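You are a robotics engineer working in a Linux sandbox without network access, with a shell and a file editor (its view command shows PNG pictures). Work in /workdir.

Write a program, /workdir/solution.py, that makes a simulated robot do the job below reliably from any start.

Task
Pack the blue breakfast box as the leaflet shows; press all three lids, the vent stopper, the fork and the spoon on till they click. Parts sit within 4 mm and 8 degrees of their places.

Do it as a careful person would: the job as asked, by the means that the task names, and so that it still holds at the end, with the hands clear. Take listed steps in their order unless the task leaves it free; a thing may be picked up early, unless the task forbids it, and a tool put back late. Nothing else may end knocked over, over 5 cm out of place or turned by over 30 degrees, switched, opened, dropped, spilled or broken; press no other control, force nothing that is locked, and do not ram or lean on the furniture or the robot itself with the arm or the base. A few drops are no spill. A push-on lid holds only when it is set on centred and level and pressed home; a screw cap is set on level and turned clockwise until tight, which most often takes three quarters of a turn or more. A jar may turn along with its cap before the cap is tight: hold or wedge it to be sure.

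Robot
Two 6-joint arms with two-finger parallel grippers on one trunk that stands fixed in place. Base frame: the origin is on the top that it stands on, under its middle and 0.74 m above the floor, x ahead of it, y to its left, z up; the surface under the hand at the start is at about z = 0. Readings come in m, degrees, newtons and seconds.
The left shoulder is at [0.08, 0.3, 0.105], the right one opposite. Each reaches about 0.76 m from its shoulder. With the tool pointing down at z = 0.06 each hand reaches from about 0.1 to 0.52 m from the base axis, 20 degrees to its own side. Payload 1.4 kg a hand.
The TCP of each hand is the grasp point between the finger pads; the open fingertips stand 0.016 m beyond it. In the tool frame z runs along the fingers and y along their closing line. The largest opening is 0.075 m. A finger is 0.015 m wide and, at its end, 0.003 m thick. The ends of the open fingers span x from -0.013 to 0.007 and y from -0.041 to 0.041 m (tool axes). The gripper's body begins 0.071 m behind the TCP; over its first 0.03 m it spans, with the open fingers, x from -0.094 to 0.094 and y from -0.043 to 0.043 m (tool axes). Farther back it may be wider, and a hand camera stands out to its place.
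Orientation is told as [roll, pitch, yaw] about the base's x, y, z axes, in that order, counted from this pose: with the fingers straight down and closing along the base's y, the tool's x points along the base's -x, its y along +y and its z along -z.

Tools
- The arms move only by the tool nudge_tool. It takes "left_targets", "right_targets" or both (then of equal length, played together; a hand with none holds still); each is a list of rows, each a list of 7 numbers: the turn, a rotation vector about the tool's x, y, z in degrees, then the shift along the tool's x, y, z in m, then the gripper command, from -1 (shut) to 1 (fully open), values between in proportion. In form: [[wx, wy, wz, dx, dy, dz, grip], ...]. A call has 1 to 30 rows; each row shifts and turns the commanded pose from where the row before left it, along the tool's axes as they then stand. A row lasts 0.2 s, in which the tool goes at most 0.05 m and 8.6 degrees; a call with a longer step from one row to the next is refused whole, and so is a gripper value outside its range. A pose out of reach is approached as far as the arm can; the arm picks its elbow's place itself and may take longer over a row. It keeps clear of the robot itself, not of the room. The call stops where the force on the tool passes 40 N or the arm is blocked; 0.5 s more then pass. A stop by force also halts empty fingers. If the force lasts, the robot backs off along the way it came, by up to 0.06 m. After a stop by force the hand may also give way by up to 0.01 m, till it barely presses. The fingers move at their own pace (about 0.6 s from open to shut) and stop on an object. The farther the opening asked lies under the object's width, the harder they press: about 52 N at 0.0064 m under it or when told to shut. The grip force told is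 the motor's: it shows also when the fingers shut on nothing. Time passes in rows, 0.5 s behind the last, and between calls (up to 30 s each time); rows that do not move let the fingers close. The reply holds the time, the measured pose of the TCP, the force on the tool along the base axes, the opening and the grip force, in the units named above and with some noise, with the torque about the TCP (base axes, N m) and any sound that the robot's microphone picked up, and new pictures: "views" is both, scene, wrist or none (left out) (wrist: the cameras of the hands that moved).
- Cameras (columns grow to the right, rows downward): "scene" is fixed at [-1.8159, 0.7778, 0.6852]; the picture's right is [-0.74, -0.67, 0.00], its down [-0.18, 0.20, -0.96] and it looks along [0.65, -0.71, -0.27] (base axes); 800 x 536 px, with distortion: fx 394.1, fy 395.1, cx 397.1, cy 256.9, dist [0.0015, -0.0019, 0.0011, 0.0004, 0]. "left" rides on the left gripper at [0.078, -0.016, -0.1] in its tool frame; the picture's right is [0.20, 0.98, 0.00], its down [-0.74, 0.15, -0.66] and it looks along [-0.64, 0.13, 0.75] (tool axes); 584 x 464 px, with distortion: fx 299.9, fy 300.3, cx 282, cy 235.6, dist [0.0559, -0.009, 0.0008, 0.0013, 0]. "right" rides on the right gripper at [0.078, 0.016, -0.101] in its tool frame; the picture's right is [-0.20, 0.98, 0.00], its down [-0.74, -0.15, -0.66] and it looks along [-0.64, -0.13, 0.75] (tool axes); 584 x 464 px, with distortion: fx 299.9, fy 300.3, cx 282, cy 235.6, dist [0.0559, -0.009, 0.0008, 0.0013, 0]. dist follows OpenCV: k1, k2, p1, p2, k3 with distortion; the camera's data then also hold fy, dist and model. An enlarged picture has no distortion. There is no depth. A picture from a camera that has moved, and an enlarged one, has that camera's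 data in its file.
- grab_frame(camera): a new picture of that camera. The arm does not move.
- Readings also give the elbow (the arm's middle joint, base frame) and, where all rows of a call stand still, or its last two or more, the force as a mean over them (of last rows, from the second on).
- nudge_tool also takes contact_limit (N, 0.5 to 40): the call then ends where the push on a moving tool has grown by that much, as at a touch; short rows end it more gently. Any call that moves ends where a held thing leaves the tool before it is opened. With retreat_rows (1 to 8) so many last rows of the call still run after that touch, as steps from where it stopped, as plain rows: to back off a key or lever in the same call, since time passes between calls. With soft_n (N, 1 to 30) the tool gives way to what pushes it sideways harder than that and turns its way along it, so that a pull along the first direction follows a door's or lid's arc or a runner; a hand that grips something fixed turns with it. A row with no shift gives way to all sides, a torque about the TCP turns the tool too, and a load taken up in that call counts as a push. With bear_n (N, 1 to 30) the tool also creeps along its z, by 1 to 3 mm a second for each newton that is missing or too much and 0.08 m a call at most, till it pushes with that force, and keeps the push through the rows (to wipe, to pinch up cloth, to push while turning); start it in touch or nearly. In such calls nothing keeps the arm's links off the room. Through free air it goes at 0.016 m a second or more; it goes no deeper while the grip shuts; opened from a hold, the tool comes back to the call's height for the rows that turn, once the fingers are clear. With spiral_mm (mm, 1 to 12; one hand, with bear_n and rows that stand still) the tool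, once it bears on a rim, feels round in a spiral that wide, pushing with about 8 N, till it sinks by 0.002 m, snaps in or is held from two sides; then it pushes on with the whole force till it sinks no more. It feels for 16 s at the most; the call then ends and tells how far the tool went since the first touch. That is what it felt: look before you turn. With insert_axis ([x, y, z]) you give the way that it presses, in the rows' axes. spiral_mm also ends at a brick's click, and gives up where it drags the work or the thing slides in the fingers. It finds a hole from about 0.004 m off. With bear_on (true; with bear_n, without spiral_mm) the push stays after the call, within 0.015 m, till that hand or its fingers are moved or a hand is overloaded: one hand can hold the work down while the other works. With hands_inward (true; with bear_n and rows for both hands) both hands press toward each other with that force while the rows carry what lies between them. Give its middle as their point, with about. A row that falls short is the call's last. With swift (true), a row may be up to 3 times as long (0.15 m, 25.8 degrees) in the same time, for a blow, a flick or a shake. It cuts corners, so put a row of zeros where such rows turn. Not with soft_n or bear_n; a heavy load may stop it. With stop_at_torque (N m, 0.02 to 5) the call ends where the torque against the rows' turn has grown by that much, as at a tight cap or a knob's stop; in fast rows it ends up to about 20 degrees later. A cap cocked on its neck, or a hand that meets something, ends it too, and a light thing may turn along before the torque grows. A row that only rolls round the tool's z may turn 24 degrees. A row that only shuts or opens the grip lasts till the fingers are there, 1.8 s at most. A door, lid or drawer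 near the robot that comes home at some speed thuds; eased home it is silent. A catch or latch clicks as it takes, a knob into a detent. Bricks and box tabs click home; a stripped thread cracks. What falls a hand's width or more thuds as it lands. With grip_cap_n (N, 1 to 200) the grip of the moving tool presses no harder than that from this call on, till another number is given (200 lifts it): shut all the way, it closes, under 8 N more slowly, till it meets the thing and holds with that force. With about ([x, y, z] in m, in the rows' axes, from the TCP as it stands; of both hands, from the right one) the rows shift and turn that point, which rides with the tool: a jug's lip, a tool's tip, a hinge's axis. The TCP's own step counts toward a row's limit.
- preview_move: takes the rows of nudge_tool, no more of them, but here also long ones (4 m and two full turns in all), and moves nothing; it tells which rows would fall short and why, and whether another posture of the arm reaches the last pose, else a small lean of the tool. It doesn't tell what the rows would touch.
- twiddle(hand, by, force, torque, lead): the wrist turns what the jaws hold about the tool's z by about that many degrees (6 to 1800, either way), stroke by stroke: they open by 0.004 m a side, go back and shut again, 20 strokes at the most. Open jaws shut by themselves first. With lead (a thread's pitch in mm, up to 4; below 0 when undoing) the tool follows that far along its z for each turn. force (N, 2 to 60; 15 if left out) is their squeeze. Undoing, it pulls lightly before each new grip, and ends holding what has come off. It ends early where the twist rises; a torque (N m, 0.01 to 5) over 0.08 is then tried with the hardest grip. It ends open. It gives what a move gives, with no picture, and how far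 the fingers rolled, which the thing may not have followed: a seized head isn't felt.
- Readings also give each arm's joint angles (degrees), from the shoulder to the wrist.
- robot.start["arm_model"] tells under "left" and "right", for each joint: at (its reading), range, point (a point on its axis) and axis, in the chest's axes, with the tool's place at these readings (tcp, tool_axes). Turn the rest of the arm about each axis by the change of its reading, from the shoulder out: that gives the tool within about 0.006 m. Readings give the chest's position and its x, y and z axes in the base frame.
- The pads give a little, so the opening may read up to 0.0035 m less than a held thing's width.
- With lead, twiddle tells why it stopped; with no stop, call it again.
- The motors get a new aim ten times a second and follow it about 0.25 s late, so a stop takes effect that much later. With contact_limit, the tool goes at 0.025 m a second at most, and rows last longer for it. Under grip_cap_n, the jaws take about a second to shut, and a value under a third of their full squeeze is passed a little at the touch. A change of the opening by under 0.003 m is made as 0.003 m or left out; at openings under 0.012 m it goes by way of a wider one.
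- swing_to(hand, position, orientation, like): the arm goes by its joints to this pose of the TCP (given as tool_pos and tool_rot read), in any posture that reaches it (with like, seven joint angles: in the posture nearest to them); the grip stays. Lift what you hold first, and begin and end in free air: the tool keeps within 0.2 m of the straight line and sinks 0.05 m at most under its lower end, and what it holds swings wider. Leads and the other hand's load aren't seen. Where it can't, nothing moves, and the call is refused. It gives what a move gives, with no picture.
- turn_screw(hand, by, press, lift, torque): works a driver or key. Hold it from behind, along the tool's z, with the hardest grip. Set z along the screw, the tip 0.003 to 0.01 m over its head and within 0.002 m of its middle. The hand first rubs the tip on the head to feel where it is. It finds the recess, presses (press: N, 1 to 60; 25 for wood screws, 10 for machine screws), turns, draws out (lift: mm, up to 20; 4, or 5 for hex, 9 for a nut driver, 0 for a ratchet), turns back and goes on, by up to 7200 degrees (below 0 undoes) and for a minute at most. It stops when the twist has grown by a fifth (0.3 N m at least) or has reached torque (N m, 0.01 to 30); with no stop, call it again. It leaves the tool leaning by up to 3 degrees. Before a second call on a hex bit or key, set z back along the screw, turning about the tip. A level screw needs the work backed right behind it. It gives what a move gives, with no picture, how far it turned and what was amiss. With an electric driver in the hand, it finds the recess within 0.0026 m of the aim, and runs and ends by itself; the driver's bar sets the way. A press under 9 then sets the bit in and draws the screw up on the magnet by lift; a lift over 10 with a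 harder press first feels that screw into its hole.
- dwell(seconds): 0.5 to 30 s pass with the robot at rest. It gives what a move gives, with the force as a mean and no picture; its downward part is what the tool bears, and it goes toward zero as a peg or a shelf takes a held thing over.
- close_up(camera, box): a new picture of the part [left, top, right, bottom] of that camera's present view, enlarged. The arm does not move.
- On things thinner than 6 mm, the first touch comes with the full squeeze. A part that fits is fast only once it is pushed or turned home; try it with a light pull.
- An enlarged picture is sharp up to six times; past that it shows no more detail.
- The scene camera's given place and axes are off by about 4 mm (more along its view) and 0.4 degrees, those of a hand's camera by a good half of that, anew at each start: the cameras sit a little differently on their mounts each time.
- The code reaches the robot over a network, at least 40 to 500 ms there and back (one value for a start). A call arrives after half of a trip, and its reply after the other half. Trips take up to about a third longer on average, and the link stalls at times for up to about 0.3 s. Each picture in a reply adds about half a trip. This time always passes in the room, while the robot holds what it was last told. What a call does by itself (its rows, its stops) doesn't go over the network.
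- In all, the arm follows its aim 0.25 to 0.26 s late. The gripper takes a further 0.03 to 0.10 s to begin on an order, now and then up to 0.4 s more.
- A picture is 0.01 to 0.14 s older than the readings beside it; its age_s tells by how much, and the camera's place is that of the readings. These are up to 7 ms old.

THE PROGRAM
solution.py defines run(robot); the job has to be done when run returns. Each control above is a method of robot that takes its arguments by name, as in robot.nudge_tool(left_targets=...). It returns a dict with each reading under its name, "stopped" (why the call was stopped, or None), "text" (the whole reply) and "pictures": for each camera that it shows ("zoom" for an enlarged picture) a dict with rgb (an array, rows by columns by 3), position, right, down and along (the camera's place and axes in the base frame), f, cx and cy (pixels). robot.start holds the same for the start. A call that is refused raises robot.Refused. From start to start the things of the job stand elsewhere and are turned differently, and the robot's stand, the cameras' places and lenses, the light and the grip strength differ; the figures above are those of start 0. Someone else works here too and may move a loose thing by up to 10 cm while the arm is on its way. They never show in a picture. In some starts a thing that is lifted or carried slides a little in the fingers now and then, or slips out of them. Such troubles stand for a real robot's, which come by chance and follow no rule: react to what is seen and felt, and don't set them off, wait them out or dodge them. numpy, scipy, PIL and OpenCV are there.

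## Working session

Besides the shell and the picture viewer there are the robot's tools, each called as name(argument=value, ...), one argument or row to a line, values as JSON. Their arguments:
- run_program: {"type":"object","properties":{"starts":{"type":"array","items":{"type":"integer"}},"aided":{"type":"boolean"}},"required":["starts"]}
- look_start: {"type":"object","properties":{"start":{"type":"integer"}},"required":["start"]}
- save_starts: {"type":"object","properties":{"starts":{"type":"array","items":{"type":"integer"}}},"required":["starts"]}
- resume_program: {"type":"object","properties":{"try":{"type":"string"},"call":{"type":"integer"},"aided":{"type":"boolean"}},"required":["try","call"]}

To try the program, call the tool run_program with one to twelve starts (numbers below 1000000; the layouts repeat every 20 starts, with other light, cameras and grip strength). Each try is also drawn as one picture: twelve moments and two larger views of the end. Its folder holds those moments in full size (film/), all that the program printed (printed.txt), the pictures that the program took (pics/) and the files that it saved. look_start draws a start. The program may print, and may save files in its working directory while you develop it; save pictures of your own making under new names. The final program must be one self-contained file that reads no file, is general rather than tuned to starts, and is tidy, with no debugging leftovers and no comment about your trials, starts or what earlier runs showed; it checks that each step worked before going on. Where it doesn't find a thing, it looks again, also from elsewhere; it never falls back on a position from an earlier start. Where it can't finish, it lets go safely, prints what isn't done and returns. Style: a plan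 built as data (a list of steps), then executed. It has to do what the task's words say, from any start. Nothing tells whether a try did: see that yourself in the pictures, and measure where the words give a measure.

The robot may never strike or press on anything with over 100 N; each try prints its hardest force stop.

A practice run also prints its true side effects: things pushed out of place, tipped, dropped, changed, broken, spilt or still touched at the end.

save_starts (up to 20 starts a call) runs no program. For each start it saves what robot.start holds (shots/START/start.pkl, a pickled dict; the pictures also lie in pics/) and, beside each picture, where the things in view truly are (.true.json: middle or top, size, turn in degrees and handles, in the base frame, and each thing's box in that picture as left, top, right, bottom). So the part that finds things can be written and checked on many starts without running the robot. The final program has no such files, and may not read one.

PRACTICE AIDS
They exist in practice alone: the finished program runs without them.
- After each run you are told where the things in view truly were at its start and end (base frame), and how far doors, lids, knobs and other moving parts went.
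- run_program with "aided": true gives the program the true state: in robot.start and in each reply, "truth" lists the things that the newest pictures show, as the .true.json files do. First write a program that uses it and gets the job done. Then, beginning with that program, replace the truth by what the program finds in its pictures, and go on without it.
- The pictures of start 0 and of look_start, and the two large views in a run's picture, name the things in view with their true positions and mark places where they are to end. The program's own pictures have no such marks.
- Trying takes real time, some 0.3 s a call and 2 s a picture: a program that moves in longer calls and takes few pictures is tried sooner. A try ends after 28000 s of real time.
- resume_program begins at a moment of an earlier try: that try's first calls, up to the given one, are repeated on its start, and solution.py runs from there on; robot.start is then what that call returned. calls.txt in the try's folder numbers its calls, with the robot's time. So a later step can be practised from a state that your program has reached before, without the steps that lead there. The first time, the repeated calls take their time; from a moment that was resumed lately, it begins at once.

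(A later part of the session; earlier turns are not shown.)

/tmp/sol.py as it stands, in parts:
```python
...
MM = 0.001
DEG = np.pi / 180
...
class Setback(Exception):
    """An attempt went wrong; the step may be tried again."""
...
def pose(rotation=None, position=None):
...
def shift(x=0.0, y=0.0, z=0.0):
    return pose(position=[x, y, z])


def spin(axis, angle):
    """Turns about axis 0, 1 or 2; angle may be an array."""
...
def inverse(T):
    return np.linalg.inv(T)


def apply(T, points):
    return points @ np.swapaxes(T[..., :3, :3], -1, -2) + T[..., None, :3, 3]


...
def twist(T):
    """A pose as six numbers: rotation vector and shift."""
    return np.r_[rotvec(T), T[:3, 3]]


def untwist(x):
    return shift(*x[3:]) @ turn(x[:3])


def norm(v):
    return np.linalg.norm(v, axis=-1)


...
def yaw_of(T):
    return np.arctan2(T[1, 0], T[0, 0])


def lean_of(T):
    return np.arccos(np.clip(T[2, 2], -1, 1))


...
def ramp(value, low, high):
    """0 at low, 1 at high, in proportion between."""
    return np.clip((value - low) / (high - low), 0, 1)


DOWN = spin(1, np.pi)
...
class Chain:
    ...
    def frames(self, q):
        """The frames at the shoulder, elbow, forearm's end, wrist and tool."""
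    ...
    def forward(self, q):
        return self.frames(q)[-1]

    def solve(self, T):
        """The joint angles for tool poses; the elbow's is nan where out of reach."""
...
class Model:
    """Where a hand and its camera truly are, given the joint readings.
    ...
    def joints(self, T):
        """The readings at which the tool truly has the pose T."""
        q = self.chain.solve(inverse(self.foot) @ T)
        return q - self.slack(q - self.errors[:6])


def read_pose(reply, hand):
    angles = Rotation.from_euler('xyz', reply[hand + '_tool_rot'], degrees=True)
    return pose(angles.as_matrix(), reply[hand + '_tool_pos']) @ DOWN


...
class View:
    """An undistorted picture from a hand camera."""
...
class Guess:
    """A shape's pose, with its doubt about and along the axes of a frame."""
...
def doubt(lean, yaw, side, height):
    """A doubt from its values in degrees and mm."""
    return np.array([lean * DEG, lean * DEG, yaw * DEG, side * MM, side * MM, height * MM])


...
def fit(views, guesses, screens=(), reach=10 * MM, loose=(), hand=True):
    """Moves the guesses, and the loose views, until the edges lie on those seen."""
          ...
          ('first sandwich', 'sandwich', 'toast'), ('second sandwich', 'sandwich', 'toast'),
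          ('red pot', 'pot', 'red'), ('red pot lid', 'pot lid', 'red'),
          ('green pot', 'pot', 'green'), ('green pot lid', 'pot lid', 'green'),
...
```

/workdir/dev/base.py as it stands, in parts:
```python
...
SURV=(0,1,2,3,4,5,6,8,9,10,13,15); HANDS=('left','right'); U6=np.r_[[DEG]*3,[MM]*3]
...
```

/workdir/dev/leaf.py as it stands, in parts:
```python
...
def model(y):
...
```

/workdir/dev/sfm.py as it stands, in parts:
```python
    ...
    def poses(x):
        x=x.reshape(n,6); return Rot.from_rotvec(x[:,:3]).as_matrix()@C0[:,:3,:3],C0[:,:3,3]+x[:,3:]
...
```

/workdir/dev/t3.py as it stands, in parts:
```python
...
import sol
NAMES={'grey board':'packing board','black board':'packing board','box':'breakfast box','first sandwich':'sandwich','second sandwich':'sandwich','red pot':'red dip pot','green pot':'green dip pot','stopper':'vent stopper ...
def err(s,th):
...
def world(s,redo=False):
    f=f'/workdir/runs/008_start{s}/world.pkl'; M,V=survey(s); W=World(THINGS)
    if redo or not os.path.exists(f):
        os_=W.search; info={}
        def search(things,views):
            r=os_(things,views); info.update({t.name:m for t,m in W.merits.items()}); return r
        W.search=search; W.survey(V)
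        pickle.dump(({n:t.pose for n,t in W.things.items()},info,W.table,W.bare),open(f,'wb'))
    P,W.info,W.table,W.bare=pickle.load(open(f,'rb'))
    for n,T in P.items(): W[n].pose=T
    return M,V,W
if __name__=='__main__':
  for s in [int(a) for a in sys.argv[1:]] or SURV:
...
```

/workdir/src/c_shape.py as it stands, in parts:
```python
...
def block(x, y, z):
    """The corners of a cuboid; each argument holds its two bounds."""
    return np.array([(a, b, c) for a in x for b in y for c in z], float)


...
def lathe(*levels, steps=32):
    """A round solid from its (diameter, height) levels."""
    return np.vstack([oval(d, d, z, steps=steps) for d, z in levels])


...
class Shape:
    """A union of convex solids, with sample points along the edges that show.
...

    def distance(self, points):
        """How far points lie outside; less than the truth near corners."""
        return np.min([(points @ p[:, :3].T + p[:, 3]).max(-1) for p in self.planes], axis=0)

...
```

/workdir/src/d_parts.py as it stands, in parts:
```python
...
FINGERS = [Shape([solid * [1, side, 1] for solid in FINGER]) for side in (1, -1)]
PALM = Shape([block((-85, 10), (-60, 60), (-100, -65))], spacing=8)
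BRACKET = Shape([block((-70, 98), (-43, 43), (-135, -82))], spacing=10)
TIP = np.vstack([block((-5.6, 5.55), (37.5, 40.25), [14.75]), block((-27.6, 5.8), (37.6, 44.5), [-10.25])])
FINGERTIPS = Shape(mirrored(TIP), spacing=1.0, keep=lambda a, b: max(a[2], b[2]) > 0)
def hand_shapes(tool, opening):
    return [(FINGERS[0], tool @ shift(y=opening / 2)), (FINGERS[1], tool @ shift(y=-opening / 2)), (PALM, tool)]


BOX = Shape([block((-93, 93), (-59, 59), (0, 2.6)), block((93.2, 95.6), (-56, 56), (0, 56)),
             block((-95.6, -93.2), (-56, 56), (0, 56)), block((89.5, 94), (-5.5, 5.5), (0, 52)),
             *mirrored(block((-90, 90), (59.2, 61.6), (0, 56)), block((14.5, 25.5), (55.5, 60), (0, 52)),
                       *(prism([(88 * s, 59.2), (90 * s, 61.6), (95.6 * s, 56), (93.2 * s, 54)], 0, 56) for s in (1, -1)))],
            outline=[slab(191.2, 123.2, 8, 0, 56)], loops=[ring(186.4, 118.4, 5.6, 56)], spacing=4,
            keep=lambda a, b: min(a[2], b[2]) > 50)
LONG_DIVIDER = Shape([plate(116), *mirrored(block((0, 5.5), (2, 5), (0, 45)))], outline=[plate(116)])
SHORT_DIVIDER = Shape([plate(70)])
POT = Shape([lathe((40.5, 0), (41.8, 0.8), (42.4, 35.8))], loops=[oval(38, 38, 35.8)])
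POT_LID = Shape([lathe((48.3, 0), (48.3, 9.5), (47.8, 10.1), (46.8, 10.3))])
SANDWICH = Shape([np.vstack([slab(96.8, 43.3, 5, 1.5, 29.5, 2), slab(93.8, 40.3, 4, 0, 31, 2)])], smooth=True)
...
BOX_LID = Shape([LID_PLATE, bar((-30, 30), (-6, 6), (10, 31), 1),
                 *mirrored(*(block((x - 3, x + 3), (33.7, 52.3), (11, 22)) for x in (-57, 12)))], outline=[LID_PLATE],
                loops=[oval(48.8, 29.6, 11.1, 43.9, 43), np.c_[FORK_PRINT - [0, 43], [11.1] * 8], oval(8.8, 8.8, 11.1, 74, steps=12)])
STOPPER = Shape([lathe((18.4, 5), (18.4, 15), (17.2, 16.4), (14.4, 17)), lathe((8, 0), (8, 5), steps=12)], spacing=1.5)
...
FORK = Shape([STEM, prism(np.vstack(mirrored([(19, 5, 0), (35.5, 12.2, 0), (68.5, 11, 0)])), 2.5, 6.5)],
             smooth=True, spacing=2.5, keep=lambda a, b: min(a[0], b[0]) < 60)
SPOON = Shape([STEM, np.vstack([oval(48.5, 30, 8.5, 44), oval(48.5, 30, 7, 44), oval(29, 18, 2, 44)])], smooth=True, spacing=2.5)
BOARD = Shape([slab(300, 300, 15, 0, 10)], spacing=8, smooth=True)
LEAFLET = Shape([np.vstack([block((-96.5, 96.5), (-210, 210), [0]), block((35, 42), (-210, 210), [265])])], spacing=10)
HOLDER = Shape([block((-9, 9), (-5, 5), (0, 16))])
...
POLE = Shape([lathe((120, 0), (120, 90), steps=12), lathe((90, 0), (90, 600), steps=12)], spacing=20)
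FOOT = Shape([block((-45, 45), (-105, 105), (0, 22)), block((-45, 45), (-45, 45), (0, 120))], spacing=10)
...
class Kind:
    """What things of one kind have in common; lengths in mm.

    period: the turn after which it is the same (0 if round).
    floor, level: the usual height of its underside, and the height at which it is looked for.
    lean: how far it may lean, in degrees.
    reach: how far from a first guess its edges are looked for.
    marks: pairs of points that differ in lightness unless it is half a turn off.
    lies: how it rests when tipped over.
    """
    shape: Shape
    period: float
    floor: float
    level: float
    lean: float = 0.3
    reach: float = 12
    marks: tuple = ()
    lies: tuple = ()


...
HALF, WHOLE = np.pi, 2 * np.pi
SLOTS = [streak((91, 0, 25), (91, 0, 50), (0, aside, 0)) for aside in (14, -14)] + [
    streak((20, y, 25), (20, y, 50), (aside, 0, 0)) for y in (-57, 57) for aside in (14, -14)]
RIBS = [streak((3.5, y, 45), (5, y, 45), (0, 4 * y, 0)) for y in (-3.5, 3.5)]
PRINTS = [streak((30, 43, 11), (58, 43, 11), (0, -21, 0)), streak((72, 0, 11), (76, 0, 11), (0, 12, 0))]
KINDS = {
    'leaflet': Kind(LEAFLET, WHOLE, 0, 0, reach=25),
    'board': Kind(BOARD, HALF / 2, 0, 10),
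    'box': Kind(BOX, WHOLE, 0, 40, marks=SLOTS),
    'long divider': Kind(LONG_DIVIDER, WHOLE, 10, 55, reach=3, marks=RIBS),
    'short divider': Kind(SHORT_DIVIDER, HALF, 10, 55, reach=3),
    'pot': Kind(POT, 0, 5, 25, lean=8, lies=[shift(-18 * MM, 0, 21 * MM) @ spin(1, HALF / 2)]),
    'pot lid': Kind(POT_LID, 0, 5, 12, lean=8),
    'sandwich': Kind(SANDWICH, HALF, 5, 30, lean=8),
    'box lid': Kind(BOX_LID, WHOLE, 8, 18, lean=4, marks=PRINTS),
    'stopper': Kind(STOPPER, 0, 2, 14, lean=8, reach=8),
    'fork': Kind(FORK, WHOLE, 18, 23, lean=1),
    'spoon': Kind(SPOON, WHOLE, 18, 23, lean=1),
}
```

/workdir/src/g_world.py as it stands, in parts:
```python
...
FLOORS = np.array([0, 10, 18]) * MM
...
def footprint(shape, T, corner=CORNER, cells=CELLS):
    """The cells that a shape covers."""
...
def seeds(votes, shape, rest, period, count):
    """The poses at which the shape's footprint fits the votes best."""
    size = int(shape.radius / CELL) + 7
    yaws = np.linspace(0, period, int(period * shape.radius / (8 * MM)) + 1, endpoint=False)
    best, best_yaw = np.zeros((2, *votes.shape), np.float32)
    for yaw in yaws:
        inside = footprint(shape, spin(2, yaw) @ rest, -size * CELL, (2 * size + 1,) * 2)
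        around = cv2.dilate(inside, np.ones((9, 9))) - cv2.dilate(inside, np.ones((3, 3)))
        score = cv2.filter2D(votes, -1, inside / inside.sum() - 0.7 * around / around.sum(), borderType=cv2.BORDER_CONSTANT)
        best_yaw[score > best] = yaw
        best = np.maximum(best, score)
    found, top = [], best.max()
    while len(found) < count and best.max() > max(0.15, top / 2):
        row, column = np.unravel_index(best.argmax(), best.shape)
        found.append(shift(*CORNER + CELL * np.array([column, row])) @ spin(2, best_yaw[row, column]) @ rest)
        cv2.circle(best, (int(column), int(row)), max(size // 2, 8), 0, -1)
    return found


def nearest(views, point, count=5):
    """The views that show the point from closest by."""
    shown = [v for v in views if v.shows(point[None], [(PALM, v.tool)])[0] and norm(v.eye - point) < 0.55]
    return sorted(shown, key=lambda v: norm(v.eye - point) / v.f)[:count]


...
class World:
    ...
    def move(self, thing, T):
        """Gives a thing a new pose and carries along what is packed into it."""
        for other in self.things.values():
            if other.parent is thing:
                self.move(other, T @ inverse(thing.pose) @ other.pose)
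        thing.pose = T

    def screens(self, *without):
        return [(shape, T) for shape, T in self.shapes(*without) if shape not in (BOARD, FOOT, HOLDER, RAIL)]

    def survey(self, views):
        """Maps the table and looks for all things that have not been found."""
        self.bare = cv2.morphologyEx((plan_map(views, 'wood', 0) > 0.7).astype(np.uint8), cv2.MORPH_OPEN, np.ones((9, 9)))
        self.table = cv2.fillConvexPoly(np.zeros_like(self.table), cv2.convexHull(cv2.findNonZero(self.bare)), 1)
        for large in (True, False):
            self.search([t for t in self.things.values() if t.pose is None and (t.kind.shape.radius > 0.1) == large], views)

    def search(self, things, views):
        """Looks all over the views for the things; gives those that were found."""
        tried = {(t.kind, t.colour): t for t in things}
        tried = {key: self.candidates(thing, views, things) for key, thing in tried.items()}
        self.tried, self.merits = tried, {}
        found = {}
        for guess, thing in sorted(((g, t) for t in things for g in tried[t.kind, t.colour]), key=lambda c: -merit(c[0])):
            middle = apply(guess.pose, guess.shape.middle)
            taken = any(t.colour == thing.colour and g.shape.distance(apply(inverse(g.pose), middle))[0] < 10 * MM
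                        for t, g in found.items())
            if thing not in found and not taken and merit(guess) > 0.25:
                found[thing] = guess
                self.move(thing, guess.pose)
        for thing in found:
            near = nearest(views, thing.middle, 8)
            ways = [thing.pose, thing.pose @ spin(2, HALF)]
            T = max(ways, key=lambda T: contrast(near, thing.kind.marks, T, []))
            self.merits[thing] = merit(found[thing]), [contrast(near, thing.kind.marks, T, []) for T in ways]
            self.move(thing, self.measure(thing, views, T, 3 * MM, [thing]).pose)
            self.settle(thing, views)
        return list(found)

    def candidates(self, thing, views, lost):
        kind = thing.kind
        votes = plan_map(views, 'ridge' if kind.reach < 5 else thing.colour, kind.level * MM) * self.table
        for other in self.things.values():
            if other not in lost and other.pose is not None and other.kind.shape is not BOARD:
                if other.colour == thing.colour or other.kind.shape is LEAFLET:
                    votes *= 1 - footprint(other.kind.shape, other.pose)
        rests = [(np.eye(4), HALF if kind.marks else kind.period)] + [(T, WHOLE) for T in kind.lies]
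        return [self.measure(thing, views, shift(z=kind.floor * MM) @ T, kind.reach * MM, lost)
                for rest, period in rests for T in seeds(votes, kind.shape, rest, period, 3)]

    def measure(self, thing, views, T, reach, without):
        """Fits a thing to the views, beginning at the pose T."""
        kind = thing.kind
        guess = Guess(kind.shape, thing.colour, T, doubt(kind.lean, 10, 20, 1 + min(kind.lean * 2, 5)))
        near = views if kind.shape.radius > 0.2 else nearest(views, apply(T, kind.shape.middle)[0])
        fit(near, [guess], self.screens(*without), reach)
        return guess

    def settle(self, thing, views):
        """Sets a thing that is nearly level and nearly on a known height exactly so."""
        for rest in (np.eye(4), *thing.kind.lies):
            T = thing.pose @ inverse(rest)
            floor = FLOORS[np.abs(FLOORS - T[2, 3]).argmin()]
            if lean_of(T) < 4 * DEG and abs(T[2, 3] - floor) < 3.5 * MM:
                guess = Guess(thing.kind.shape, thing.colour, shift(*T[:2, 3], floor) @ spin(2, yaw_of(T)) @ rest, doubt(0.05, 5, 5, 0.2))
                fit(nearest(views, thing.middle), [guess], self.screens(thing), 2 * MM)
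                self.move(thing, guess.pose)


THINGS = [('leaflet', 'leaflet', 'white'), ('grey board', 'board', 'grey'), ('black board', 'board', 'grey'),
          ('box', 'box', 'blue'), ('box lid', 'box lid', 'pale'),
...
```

```bash
cd /workdir; python - <<'E'
p='src/g_world.py'; s=open(p).read()
s=s.replace('''        for large in (True, False):
            self.search([t for t in self.things.values() if t.pose is None and (t.kind.shape.radius > 0.1) == large], views)''','''        for large, small in ((1, 0.25), (0.25, 0.1), (0.1, 0.06), (0.06, 0)):
            self.search([t for t in self.things.values() if t.pose is None and large > t.kind.shape.radius > small], views)''')
s=s.replace("votes *= 1 - footprint(other.kind.shape, other.pose)","votes *= 1 - cv2.dilate(footprint(other.kind.shape, other.pose), np.ones((5, 5)))")
s=s.replace("yaws = np.linspace(0, period, int(period * shape.radius / (8 * MM)) + 1, endpoint=False)","yaws = np.linspace(-period / 2, period / 2, int(period * shape.radius / (8 * MM)) + 1, endpoint=False)")
s=s.replace('''            self.move(thing, self.measure(thing, views, T, 3 * MM, [thing]).pose)
            self.settle(thing, views)''','''            self.move(thing, self.settle(thing, views, self.measure(thing, views, T, 3 * MM, [thing])).pose)''')
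a=s.index("    def settle"); b=s.index("THINGS = ")
s=s[:a]+'''    def settle(self, thing, views, guess):
        """The guess laid flat on the nearest floor, if that fits the views about as well."""
        shape = thing.kind.shape
        rest = min((np.eye(4), *thing.kind.lies), key=lambda rest: lean_of(guess.pose @ inverse(rest)))
        T = spin(2, yaw_of(guess.pose @ inverse(rest))) @ rest
        offset = apply(guess.pose, shape.middle)[0] - apply(T, shape.middle)[0]
        offset[2] = FLOORS[np.abs(FLOORS - offset[2]).argmin()]
        flat = Guess(shape, thing.colour, shift(*offset) @ T, doubt(0.05, 5, 5, 0.3))
        fit(nearest(views, thing.middle), [flat], self.screens(thing), 3 * MM)
        self.flat = (flat.match, guess.match)
        return flat if flat.match > guess.match - 0.04 and shape.radius < 0.2 else guess


'''+s[b:]
open(p,'w').write(s)
p='src/d_parts.py'; s=open(p).read()
s=s.replace("Kind(LEAFLET, WHOLE,","Kind(LEAFLET, HALF,")
open(p,'w').write(s)
E
(./py t3.py 0 1 2 3 4 5 > /tmp/o1 2>&1 &  ./py t3.py 6 8 9 10 13 15 > /tmp/o2 2>&1; wait); cat /tmp/o1 /tmp/o2
```

```text
start 0 gauge [-3.51 -0.13] -0.64 deg 9s merits 0.75 0.82 0.58 0.95 0.73 0.72 0.70 0.91 0.80 0.89 0.95 0.93 0.92 0.86 0.73 0.71
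    leaflet [ 4.4 -0.3  0.2  0.1  1.8  0. ]
start 1 gauge [-9.23  2.24] -0.28 deg 10s merits 0.66 0.74 0.72 0.96 0.90 0.77 0.75 0.81 0.55 0.94 0.92 0.44 0.91 0.90 0.92 0.85
    leaflet [2.7 0.4 1.7 0.1 1.5 0. ]
start 2 gauge [-0.25 -0.61] -0.36 deg 10s merits 0.74 0.85 0.71 0.95 0.67 0.59 0.58 0.71 0.63 0.88 0.91 0.89 0.91 0.92 0.40 0.62
    leaflet [ 5.4  0.4 -0.   0.3  2.2  0. ]
start 3 gauge [9.73 4.13] -0.64 deg 10s merits 0.78 0.87 0.76 0.95 0.93 0.77 0.68 0.71 0.60 0.86 0.89 0.47 0.97 0.86 0.73 0.93
    leaflet [ 7.2 -0.1 -1.8 -0.2  3.   0. ]
    green pot [ 0.6 -0.3  0.5  0.   8.1 90. ]
start 4 gauge [15.04 -0.43] -0.78 deg 10s merits 0.69 0.87 0.57 0.95 0.95 0.78 0.87 0.72 0.69 0.92 0.90 0.94 0.92 0.95 0.93 0.89
    leaflet [ 4.6 -0.5  0.  -0.1  1.7  0. ]
    green pot lid [-0.2 -0.   0.2  0.  10.   0. ]
start 5 gauge [6.5 0. ] -0.10 deg 10s merits 0.77 0.82 0.71 0.95 0.82 0.62 0.61 0.74 0.72 0.85 0.89 0.91 0.90 0.90 0.72 0.94
    leaflet [ 5.9  0.5 -0.  -0.3  2.1  0. ]
start 6 gauge [12.97  2.41] -0.52 deg 9s merits 0.70 0.80 0.73 0.93 0.69 0.71 0.77 0.74 0.63 0.94 0.91 0.83 0.87 0.95 0.90 0.87
start 8 gauge [-8.28 -0.84] 0.79 deg 10s merits 0.63 0.80 0.54 0.95 0.83 0.63 0.57 0.59 0.54 0.92 0.91 0.96 0.88 0.90 0.82 0.93
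    leaflet [ 3.3  0.6  1.2 -0.   1.7  0. ]
start 9 gauge [-4.77 -2.33] -0.30 deg 10s merits 0.76 0.80 0.62 0.95 0.93 0.71 0.58 0.81 0.63 0.90 0.93 0.93 0.91 0.83 0.88 0.93
    leaflet [ 4.3  1.3  0.2 -0.2  1.6  0. ]
start 10 gauge [2.93 0.01] -0.94 deg 10s merits 0.67 0.82 0.59 0.96 0.55 0.68 0.66 0.83 0.61 0.92 0.88 0.88 0.92 0.86 0.91 0.91
    leaflet [ 5.3  0.5 -0.5  0.6  1.9  0. ]
start 13 gauge [2.77 1.14] 0.76 deg 11s merits 0.71 0.82 0.65 0.94 0.84 0.91 0.83 0.63 0.55 0.92 0.84 0.95 0.81 0.94 0.95 0.87
start 15 gauge [-0.93 -0.71] -0.23 deg 10s merits 0.71 0.94 0.63 0.95 0.89 0.70 0.74 0.84 0.66 0.89 0.94 0.93 0.95 0.91 0.93 0.80
    leaflet [ 6.   0.3  0.  -0.1  2.3  0. ]
```

```bash
cd /workdir; python - <<'E'
p='src/d_parts.py'; s=open(p).read()
s=s.replace("block((35, 42), (-210, 210), [265])","block((44, 50), (-210, 210), [265])")
s=s.replace('''    lies: how it rests when tipped over.
    """
    shape: Shape
    period: float
    floor: float
    level: float
''','''    lies: how it rests when tipped over.
    grips: where the fingertips go, the turn of their closing line from y (None: any) and the width there.
    squeeze: the grip's force in N.
    """
    shape: Shape
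    period: float
    floor: float
    level: float
    grips: tuple = ()
    squeeze: float = 200
''')
a=s.index("KINDS = {")
s=s[:a]+'''KINDS = {
    'leaflet': Kind(LEAFLET, HALF, 0, 0, reach=25),
    'board': Kind(BOARD, HALF / 2, 0, 10),
    'box': Kind(BOX, WHOLE, 0, 40, marks=SLOTS),
    'long divider': Kind(LONG_DIVIDER, WHOLE, 10, 55, [((0, y, 31), 90, 3) for y in (-24, 24)], reach=3, marks=RIBS),
    'short divider': Kind(SHORT_DIVIDER, HALF, 10, 55, [((0, y, 31), 90, 3) for y in (0, -10, 10)], reach=3),
    'pot': Kind(POT, 0, 5, 25, [((0, 0, 23), None, 42)], 25, lean=8, lies=[shift(-18 * MM, 0, 21 * MM) @ spin(1, HALF / 2)]),
    'pot lid': Kind(POT_LID, 0, 5, 12, [((0, 0, 3.5), None, 48)], 25, lean=8),
    'sandwich': Kind(SANDWICH, HALF, 5, 30, [((x, 0, 17), 0, 43.5) for x in (0, -10, 10)], 4, lean=8),
    'box lid': Kind(BOX_LID, WHOLE, 8, 18, [((0, 0, 15), 0, 12)], lean=4, marks=PRINTS),
    'stopper': Kind(STOPPER, 0, 2, 14, [((0, 0, 8), None, 18)], 30, lean=8, reach=8),
    'fork': Kind(FORK, WHOLE, 18, 23, [((-20, 0, 0), 0, 12)], lean=1),
    'spoon': Kind(SPOON, WHOLE, 18, 23, [((-20, 0, 0), 0, 12)], lean=1),
}
'''
s=s.replace('''TIP = np.vstack''','''LINK = Shape([lathe((80, 0), (80, 130), steps=8)], spacing=50)
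TIP = np.vstack''')
s=s.replace("BRACKET = Shape([block((-70, 98), (-43, 43), (-135, -82))], spacing=10)","BRACKET = Shape([block((-75, 98), (-43, 43), (-125, -85)), block((-80, -5), (-38, 38), (-205, -125))], spacing=10)")
open(p,'w').write(s)
p='src/c_shape.py'; s=open(p).read()
s=s.replace('''    def distance(self, points):''','''    def skin(self, spacing):
        """Points all over the solids' faces, closer together on small solids."""
        points = [self.corners]
        for solid in self.solids:
            step = max(spacing, norm(np.ptp(solid, axis=0)) / 14)
            for a, b, c in solid[ConvexHull(solid).simplices]:
                count = int(max(norm(b - a), norm(c - a), norm(c - b)) / step) + 1
                shares = np.array([(i, j) for i in range(count + 1) for j in range(count + 1 - i)]) / count
                points.append(a + shares @ [b - a, c - a])
        points = np.vstack(points)
        return points[np.unique(np.round(points / spacing), axis=0, return_index=True)[1]]

    def distance(self, points):''')
open(p,'w').write(s)
E
cat > src/h_arm.py <<'E'


# -------------------------------------------------------------------- moving

OPEN = 0.075
FINGER_SKIN = FINGERS[0].skin(3 * MM)
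BODY_SKIN = np.vstack([PALM.skin(15 * MM), BRACKET.skin(15 * MM)])
LINK_SKIN = LINK.skin(30 * MM)
CARRY = np.radians([-18, 100, 84])


def gaps(points, shapes, limit):
    """For each set of points, its least distance from the table and the shapes, up to a limit."""
    least = np.minimum(points[..., 2], limit)
    low, high = points.min((0, 1)) - limit, points.max((0, 1)) + limit
    for shape, T in shapes:
        corners = apply(T, shape.corners)
        if (corners.min(0) < high).all() and (corners.max(0) > low).all():
            local = apply(inverse(T), points)
            near = ((local > shape.low - limit) & (local < shape.high + limit)).all(-1)
            least[near] = np.minimum(least[near], shape.distance(local[near]))
    return least.min(1)


class Arm:
    """One arm. Poses are true poses of the tool, as the calibrated model gives them."""

    def __init__(self, robot, hand):
        self.robot, self.hand = robot, hand
        self.model = Model(robot.start, hand)
        self.reply = robot.start
        self.aimed_opening = OPEN
        self.held, self.in_hand = None, None

    def reading(self, name):
        return self.reply[f'{self.hand}_{name}']

    @property
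    def q(self):
        return self.model.chain.solve(read_pose(self.reply, self.hand))

    @property
    def tool(self):
        return self.model.tool(self.q)

    def links(self, q):
        """The poses of the pieces that make up the arm from the shoulder to the wrist."""
        shoulder, elbow, end = (self.model.foot @ T for T in self.model.chain.frames(q)[:3])
        return [shoulder @ shift(z=0.15), elbow, elbow @ shift(z=0.14), end @ shift(z=-0.02)]

    def shapes(self):
        return hand_shapes(self.tool, self.reading('width')) + [(BRACKET, self.tool)] + [(LINK, T) for T in self.links(self.q)]

    def skin(self, q, opening, load=()):
        """Points on the arm, and on its load, for each set of joint angles."""
        finger = FINGER_SKIN + [0, opening / 2, 0]
        hand = np.vstack([finger, finger * [1, -1, 1], BODY_SKIN, *load])
        return np.concatenate([apply(self.model.tool(q), hand)] + [apply(T, LINK_SKIN) for T in self.links(q)], axis=1)

    def margin(self, q):
        """How far the joints are from their limits, and the elbow from straight."""
        low, high = self.model.chain.limits.T
        straight = q[..., 2] - self.model.chain.crank - 12 * DEG
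        return np.nan_to_num(np.minimum(np.minimum(q - low, high - q).min(-1), straight), nan=-1)

    def rows(self, path):
        """The rows that lead through these read poses."""
        rows, last = [], read_pose(self.reply, self.hand)
        for T in path:
            whole = twist(inverse(last) @ T)
            count = int(max(norm(whole[:3]) / (8 * DEG), norm(whole[3:]) / 0.045)) + 1
            for i in range(count):
                step = twist(inverse(untwist(whole * i / count)) @ untwist(whole * (i + 1) / count))
                rows.append([*np.degrees(step[:3]).tolist(), *step[3:].tolist(), 2 * self.aimed_opening / OPEN - 1])
            last = T
        return rows

    def send(self, rows, **options):
        """Runs the rows; tells why they were stopped, if they were."""
        for i in range(0, len(rows), 30):
            self.reply = self.robot.nudge_tool(**{self.hand + '_targets': rows[i:i + 30]}, **options)
            if self.reply['stopped']:
                return self.reply['stopped']

    def stay(self, count=1, **options):
        return self.send(self.rows([read_pose(self.reply, self.hand)] * count), **options)

    def follow(self, joints, **options):
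        if (self.margin(joints) < -8 * DEG).any():
            raise Setback('a pose is out of reach')
        return self.send(self.rows(self.model.chain.forward(joints)), **options)

    def slide(self, T, step=0.02, **options):
        """Moves the tool in a straight line."""
        here = self.tool
        whole = twist(inverse(here) @ T)
        count = int(max(norm(whole[3:]) / step, norm(whole[:3]) / (5 * DEG))) + 1
        return self.follow(self.model.joints(np.array([here @ untwist(whole * (i + 1) / count) for i in range(count)])), **options)

    def route(self, goal, shapes, opening):
        """A way through joint space that keeps clear of the shapes, lifted as far as that takes."""
        load = [apply(self.in_hand, self.held.kind.shape.skin(10 * MM))] if self.held else []
        start, routes = self.q, []
        for lift in (0, 0.3, 0.6, 1):
            corners = np.array([start, start, goal, goal])
            corners[1:3, 1:4] += lift * (CARRY - corners[1:3, 1:4])
            path = np.vstack([np.linspace(a, b, int(np.abs(b - a).max() / 0.09) + 2)[1:]
                              for a, b in zip(corners, corners[1:]) if (a != b).any()] or [goal])
            room = gaps(self.skin(np.vstack([start, path]), opening, load), shapes, 30 * MM)
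            routes.append((room.min() - min(room[0], room[-1]) + 3 * MM, path))
            if routes[-1][0] > 0:
                return path
        return max(routes, key=lambda route: route[0])[1]

    def look(self):
        height, width = self.robot.start['pictures'][self.hand]['rgb'].shape[:2]
        picture = self.robot.close_up(camera=self.hand, box=[0, 0, width, height])['pictures']['zoom']
        return View(self.model, picture, self.reading('width'))
E
cat > src/i_holds.py <<'E'


# ---------------------------------------------------------- choosing a hold

PITCHES = np.radians([0, -10, 10, -20, 20, -30, 30, -45, 45])
ROUND = np.arange(24) * 15 * DEG


@dataclass
class Carry:
    """How an arm takes a part somewhere: the tool's pose on the part, and the part's new pose."""
    cost: float
    arm: Arm = None
    hold: np.ndarray = None
    width: float = 0.0
    goal: np.ndarray = None


def holds(kind):
    """The poses of the tool on a part, with the width and the cost of each."""
    found = []
    for rank, (tip, line, width) in enumerate(kind.grips):
        for yaw, pitch in product(ROUND if line is None else line * DEG + np.array([0, HALF]), PITCHES):
            low_corner = shift(np.clip(pitch / (20 * DEG), -1, 1) * 4 * MM, 0, -16 * MM)
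            found.append((shift(*np.array(tip) * MM) @ spin(2, yaw) @ DOWN @ spin(1, pitch) @ low_corner, width * MM, 0.1 * (rank > 0)))
    return [np.array(column) for column in zip(*found)]


def alike(kind, T):
    """The poses that are as good as T."""
    return T @ spin(2, np.arange(0, WHOLE - 0.01, kind.period) if kind.period else ROUND)


def strain(arm, tools, opening, rise, shapes):
    """The cost of coming down on each of these tool poses from rise above; inf where it can't be done."""
    flat = tools.reshape(-1, 4, 4)
    _, first, back = np.unique(flat.reshape(-1, 16).round(4) + 0.0, axis=0, return_index=True, return_inverse=True)
    flat = flat[first]
    q = arm.model.joints(flat)
    margin = np.minimum(arm.margin(q), arm.margin(arm.model.joints(shift(z=rise) @ flat)))
    slant = np.arccos(np.clip(-flat[:, 2, 2], -1, 1))
    cost = (slant / (25 * DEG)) ** 2 + 0.6 * ramp(flat[:, 2, 0], 0, -0.5) + 2 * ramp(margin, 12 * DEG, 0) ** 2
    able = np.flatnonzero((margin > 2 * DEG) & (slant < 60 * DEG))
    room = np.full(len(flat), -1.0)
    for part in np.array_split(able, len(able) // 40 + 1) if len(able) else ():
        room[part] = gaps(arm.skin(q[part], opening), shapes, 8 * MM)
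    cost += np.where(room > 0.3 * MM, 4 * ramp(room, 4 * MM, 0) ** 2 + 0.4 * ramp(room, 8 * MM, 4 * MM), np.inf)
    return cost[back].reshape(tools.shape[:-2])
E
cat > dev/t4.py <<'E'
from t3 import *
class R: pass
def arms(s,M):
    r=R(); r.start=rec.load(f'/workdir/runs/008_start{s}')[0]; A=[Arm(r,h) for h in HANDS]
    for a in A: a.model=M[a.hand]
    return A
STEPS=[('long divider','box',(20,0,3),0,70),('short divider','box',(57.7,0,3),90,70),('red pot','box',(58,-30.5,3),0,70),('green pot','box',(58,30.5,3),0,70),
 ('red pot lid','red pot',(0,0,27),0,45),('green pot lid','green pot',(0,0,27),0,45),('first sandwich','box',(-37.5,-27.2,3),0,70),('second sandwich','box',(-37.5,27.2,3),0,70),
 ('box lid','box',(0,0,47.5),0,30),('stopper','box lid',(74,0,6),0,35),('fork','box lid',(0,-43,15),0,30),('spoon','box lid',(0,43,15),0,30)]
if __name__=='__main__':
  for s in [int(a) for a in sys.argv[1:]] or SURV:
    M,V,W=world(s); A=arms(s,M); out=[]; t0=time.time()
    for a in A: W.fixtures.append((FOOT,a.model.foot@shift(*a.model.chain.base[:2])))
    W.fixtures.append((POLE,A[0].model.foot))
    for name,par,at,yaw,rise in STEPS:
        th=W[name]; goal=W[par].pose@shift(*np.array(at)*MM)@spin(2,yaw*DEG); H,wd,c0=holds(th.kind); G=alike(th.kind,goal); txt=[]
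        for a in A:
            pk=strain(a,th.pose@H,wd[0]+10*MM,60*MM,W.shapes())+c0; pl=strain(a,G[:,None]@H,wd[0]+4*MM,rise*MM,W.shapes(th)); tot=pk+pl
            i,j=np.unravel_index(tot.argmin(),tot.shape); T=G[i]@H[j]
            txt.append('%4.1f(%3.0f)'%(tot.min(),np.degrees(np.arcsin(-T[2,0]))) if np.isfinite(tot.min()) else '  -      '); txt.append('%3.1f/%3.1f'%(pk.min(),pl.min()))
        out.append('%-9s'%(name[:5]+name[-3:])+' '.join(txt).replace('inf',' - ')); th.pose=goal
    print('start',s,'box',W['box'].pose[:2,3],round(yaw_of(W['box'].pose)/DEG),'%.0fs'%(time.time()-t0))
    for i in range(0,12,3): print('  '+' | '.join(out[i:i+3]))
E
./py t4.py
```

```text
start 0 box [ 0.3  -0.05] -98 4s
  long der  2.0( 10) 0.8/0.5  9.6( 45) 5.4/0.0 | shortder  2.4( 20) 0.3/1.0  1.3(-10) 0.7/0.0 | red ppot  2.5( 10) 0.3/1.8   -       4.2/1.1
  greenpot  4.0( 20) 0.3/2.7  2.6( 10) 0.5/2.0 | red plid  2.7( 10) 0.3/2.0   -        - /1.8 | greenlid  4.0( 20) 0.3/2.6  5.6( 30) 2.6/1.9
  firstich   -       1.2/ -    -        - / -  | seconich   -       0.3/ -    -       0.3/ -  | box llid   -        - /0.4  0.8(  0) 0.8/0.0
  stoppper   -        - /1.8  2.7(-10) 1.0/0.7 | forkork    -        - /0.6  0.7(  0) 0.3/0.4 | spoonoon   -        - /1.2  0.9(  0) 0.3/0.6
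start 1 box [0.32 0.02] -97 4s
  long der  1.1( 10) 0.7/0.4   -        - /0.1 | shortder  1.1( 10) 0.3/0.4   -        - /0.0 | red ppot  1.8( 10) 0.3/1.1   -        - /1.1
  greenpot   -       4.2/2.2   -       4.2/2.0 | red plid  2.4( -0) 0.5/1.9  4.6( 20) 1.4/1.8 | greenlid  3.3( 10) 0.5/1.9   -        - /1.9
  firstich   -        - / -    -        - / -  | seconich   -       0.3/ -    -        - / -  | box llid   -        - /0.2  1.2(  0) 0.4/0.4
  stoppper  1.7( -0) 0.5/1.2  1.0( -0) 0.3/0.7 | forkork   4.0( 20) 2.2/0.4  1.5(  0) 0.3/1.0 | spoonoon   -        - /1.0  1.7( 10) 0.3/1.0
start 2 box [ 0.33 -0.05] -98 4s
  long der  2.4( 20) 0.8/1.0  9.6( 45) 5.4/0.0 | shortder  2.4( 20) 0.3/1.1  2.1(-10) 0.9/0.0 | red ppot  4.0( 20) 0.3/2.7   -       4.2/1.1
  greenpot  4.2( 20) 0.3/2.8  3.8( 10) 0.8/2.0 | red plid  3.2( 10) 0.3/2.5   -        - /1.8 | greenlid  4.2( 20) 0.4/2.7  6.0( 30) 2.7/1.9
  firstich   -       0.3/ -    -        - / -  | seconich   -       0.3/ -    -       0.3/ -  | box llid   -        - /0.5  0.4( -0) 0.4/0.0
  stoppper   -        - /1.9  2.4(-10) 1.0/0.7 | forkork    -        - /1.0  0.7( -0) 0.3/0.4 | spoonoon   -        - /1.8  1.7( 10) 0.3/1.0
start 3 box [ 0.29 -0.02] -107 4s
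  long der  1.9( 10) 0.8/0.4   -       3.7/0.0 | shortder  2.1( 10) 0.3/1.1   -        - /0.0 | red ppot  1.9( 10) 0.4/1.2   -        - /1.1
  greenpot  4.0( 20) 0.4/2.7   -        - /2.0 | red plid  4.2( -0) 0.3/1.9  5.2( 30) 0.7/1.8 | greenlid  3.8( 10) 0.4/2.6 12.6( 45) 5.5/1.9
  firstich   -       0.7/ -    -        - / -  | seconich   -       0.3/ -    -        - / -  | box llid   -        - /0.4  0.4( -0) 0.4/0.0
  stoppper  3.2( 10) 0.4/1.6  1.0( -0) 0.3/0.7 | forkork   6.0( 30) 2.9/0.6  1.8( -0) 0.5/0.5 | spoonoon   -        - /1.2  1.4( -0) 0.3/1.0
start 4 box [0.34 0.03] -73 3s
  long der  1.9( 10) 0.8/0.4   -        - /0.4 | shortder  1.7( 10) 0.3/0.9   -        - /0.4 | red ppot  2.8( 10) 0.3/2.2   -        - /1.1
  greenpot  4.1( 20) 0.3/2.7  5.4( 30) 1.6/2.0 | red plid  3.4( 10) 0.5/2.2   -       0.9/1.8 | greenlid  3.6(  0) 0.3/2.6   -        - /1.9
  firstich   -       0.5/ -    -        - / -  | seconich   -       0.3/ -    -        - / -  | box llid   -        - /0.4  1.5( 10) 0.4/0.5
  stoppper  5.5(-30) 2.5/1.8  1.3(  0) 0.5/0.7 | forkork   5.5( 30) 2.4/0.8  1.7( 10) 0.3/1.0 | spoonoon   -        - /1.0  3.2( 20) 0.3/1.9
start 5 box [ 0.35 -0.06] -99 3s
  long der  2.4( 20) 0.8/1.0  9.8( 45) 5.6/0.1 | shortder  3.5( 20) 0.3/2.0  3.3(-10) 1.0/0.0 | red ppot  4.0( 20) 0.3/2.7   -       4.2/1.1
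  greenpot  5.4( 30) 0.3/3.1   -        - /2.0 | red plid  4.6( 20) 0.5/2.6  4.6( 20) 1.3/1.8 | greenlid  6.1( 30) 0.4/3.1  7.3( 30) 4.2/1.9
  firstich   -       0.3/ -    -        - / -  | seconich   -       0.7/ -    -        - / -  | box llid   -        - /1.1  0.7(  0) 0.4/0.3
  stoppper   -        - /2.5  1.0(  0) 0.3/0.7 | forkork   9.6( 45) 4.1/1.0  0.9(  0) 0.3/0.6 | spoonoon   -        - /1.9  1.7( 10) 0.3/1.0
start 6 box [0.3 0.2] -90 3s
  long der  1.1( 10) 0.8/0.0   -        - / -  | shortder  0.6( -0) 0.4/0.1   -        - /1.2 | red ppot  1.8( 10) 0.3/1.1   -        - /4.2
  greenpot  2.7( 10) 0.3/2.0   -        - / -  | red plid  2.1( -0) 0.3/1.8   -        - /3.4 | greenlid  2.6( 10) 0.3/1.9   -        - /4.7
  firstich   -        - / -    -        - / -  | seconich   -       0.7/ -    -        - / -  | box llid   -       3.1/0.0  9.3( 45) 0.7/3.8
  stoppper  2.0(-10) 0.7/0.7  2.9(-20) 1.0/1.9 | forkork   0.7( -0) 0.3/0.4  9.6( 45) 0.3/5.4 | spoonoon  1.0( -0) 0.6/0.4  9.6( 45) 0.3/5.4
start 8 box [ 0.29 -0.07] -94 4s
  long der  2.1( 10) 0.8/0.6  9.7( 45) 5.6/0.0 | shortder  2.4( 20) 0.3/1.1  2.2(-10) 0.9/0.0 | red ppot  4.0( 20) 0.3/2.7   -       4.2/1.1
  greenpot  3.6( 30) 0.3/3.1   -        - /2.0 | red plid  2.8( 10) 0.3/2.4  2.4( 10) 0.5/1.8 | greenlid  5.2( 20) 0.3/3.1  6.3( 30) 3.3/1.9
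  firstich   -       0.8/ -    -        - / -  | seconich   -       0.8/ -    -        - / -  | box llid   -        - /0.4  0.4( -0) 0.4/0.0
  stoppper   -        - /1.7  1.0( -0) 0.3/0.7 | forkork    -        - /0.6  0.7( -0) 0.3/0.4 | spoonoon   -        - /1.0  0.9( -0) 0.3/0.6
start 9 box [ 0.33 -0.08] -84 4s
  long der  3.6( 20) 0.8/1.3  9.8( 45) 5.6/0.0 | shortder  4.4( 30) 0.3/2.0  1.3(-10) 0.9/0.0 | red ppot   -       0.3/ -    -       4.2/1.1
  greenpot  4.7( 30) 0.3/4.1  4.6( 10) 0.5/2.0 | red plid  6.0( 30) 0.3/3.5   -        - /1.8 | greenlid  5.7( 30) 0.3/3.1  5.9( 30) 2.5/1.9
  firstich   -       0.3/ -    -        - / -  | seconich   -       0.3/ -    -       0.8/ -  | box llid   -        - /1.1  0.4( -0) 0.4/0.0
  stoppper   -        - /2.8  1.0( -0) 0.3/0.7 | forkork    -        - /1.0  0.7( -0) 0.3/0.4 | spoonoon   -        - /1.8  0.9( -0) 0.3/0.6
start 10 box [ 0.34 -0.01] -92 4s
  long der  2.2( 10) 0.8/0.7   -       4.8/0.1 | shortder  2.4( 20) 0.3/1.1  9.2( 45) 2.1/0.0 | red ppot  2.9( 10) 0.3/2.3   -        - /1.1
  greenpot   -       0.3/2.7  4.6( 30) 0.6/2.0 | red plid  2.5( 10) 0.3/2.1  2.5( 10) 0.5/1.8 | greenlid  4.1( 20) 0.4/2.6 12.0( 45) 4.9/1.9
  firstich   -       0.5/ -    -        - / -  | seconich   -       0.3/ -    -        - / -  | box llid   -        - /0.4  0.8(  0) 0.4/0.4
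  stoppper  3.0(-20) 1.1/1.9  1.0( -0) 0.3/0.7 | forkork   8.3( 30) 5.2/0.9  0.9(  0) 0.3/0.6 | spoonoon   -        - /1.3  1.7( 10) 0.3/1.0
start 13 box [0.34 0.15] -89 4s
  long der  1.0( -0) 0.6/0.0   -        - /2.1 | shortder  0.4( -0) 0.3/0.0   -        - /1.1 | red ppot  1.8( 10) 0.3/1.1   -        - /2.7
  greenpot  2.6( 10) 0.3/2.0   -        - /3.6 | red plid  2.1( -0) 0.3/1.8   -        - /2.6 | greenlid  2.7( 10) 0.4/1.9   -        - /2.9
  firstich   -       0.7/ -    -        - / -  | seconich   -       0.3/ -    -       2.3/ -  | box llid   -        - /0.0  5.1( 30) 0.4/2.0
  stoppper  1.0( -0) 0.3/0.7  2.4(-10) 0.3/1.8 | forkork   1.7( 10) 0.7/0.4  5.4( 30) 0.3/3.1 | spoonoon  1.7( 10) 0.7/0.4  9.6( 45) 0.3/5.5
start 15 box [0.33 0.06] -98 4s
  long der  1.1( 10) 0.8/0.1   -        - /0.5 | shortder  1.0(  0) 0.3/0.4   -        - /0.4 | red ppot  1.8( 10) 0.3/1.1   -        - /1.1
  greenpot  3.3( 20) 0.6/2.0   -        - /2.0 | red plid   -       0.5/1.8   -       2.9/1.8 | greenlid  2.7( 10) 0.4/1.9   -        - /1.9
  firstich   -       0.7/ -    -        - / -  | seconich   -       0.3/ -    -       0.7/ -  | box llid   -        - /0.0  1.4( 10) 0.4/0.4
  stoppper  2.8(  0) 1.2/0.7  2.8( -0) 1.8/0.7 | forkork   5.4( 30) 2.3/0.4  1.7( 10) 0.3/1.0 | spoonoon  5.4( 30) 2.3/0.5  3.1( 20) 0.3/1.8
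```

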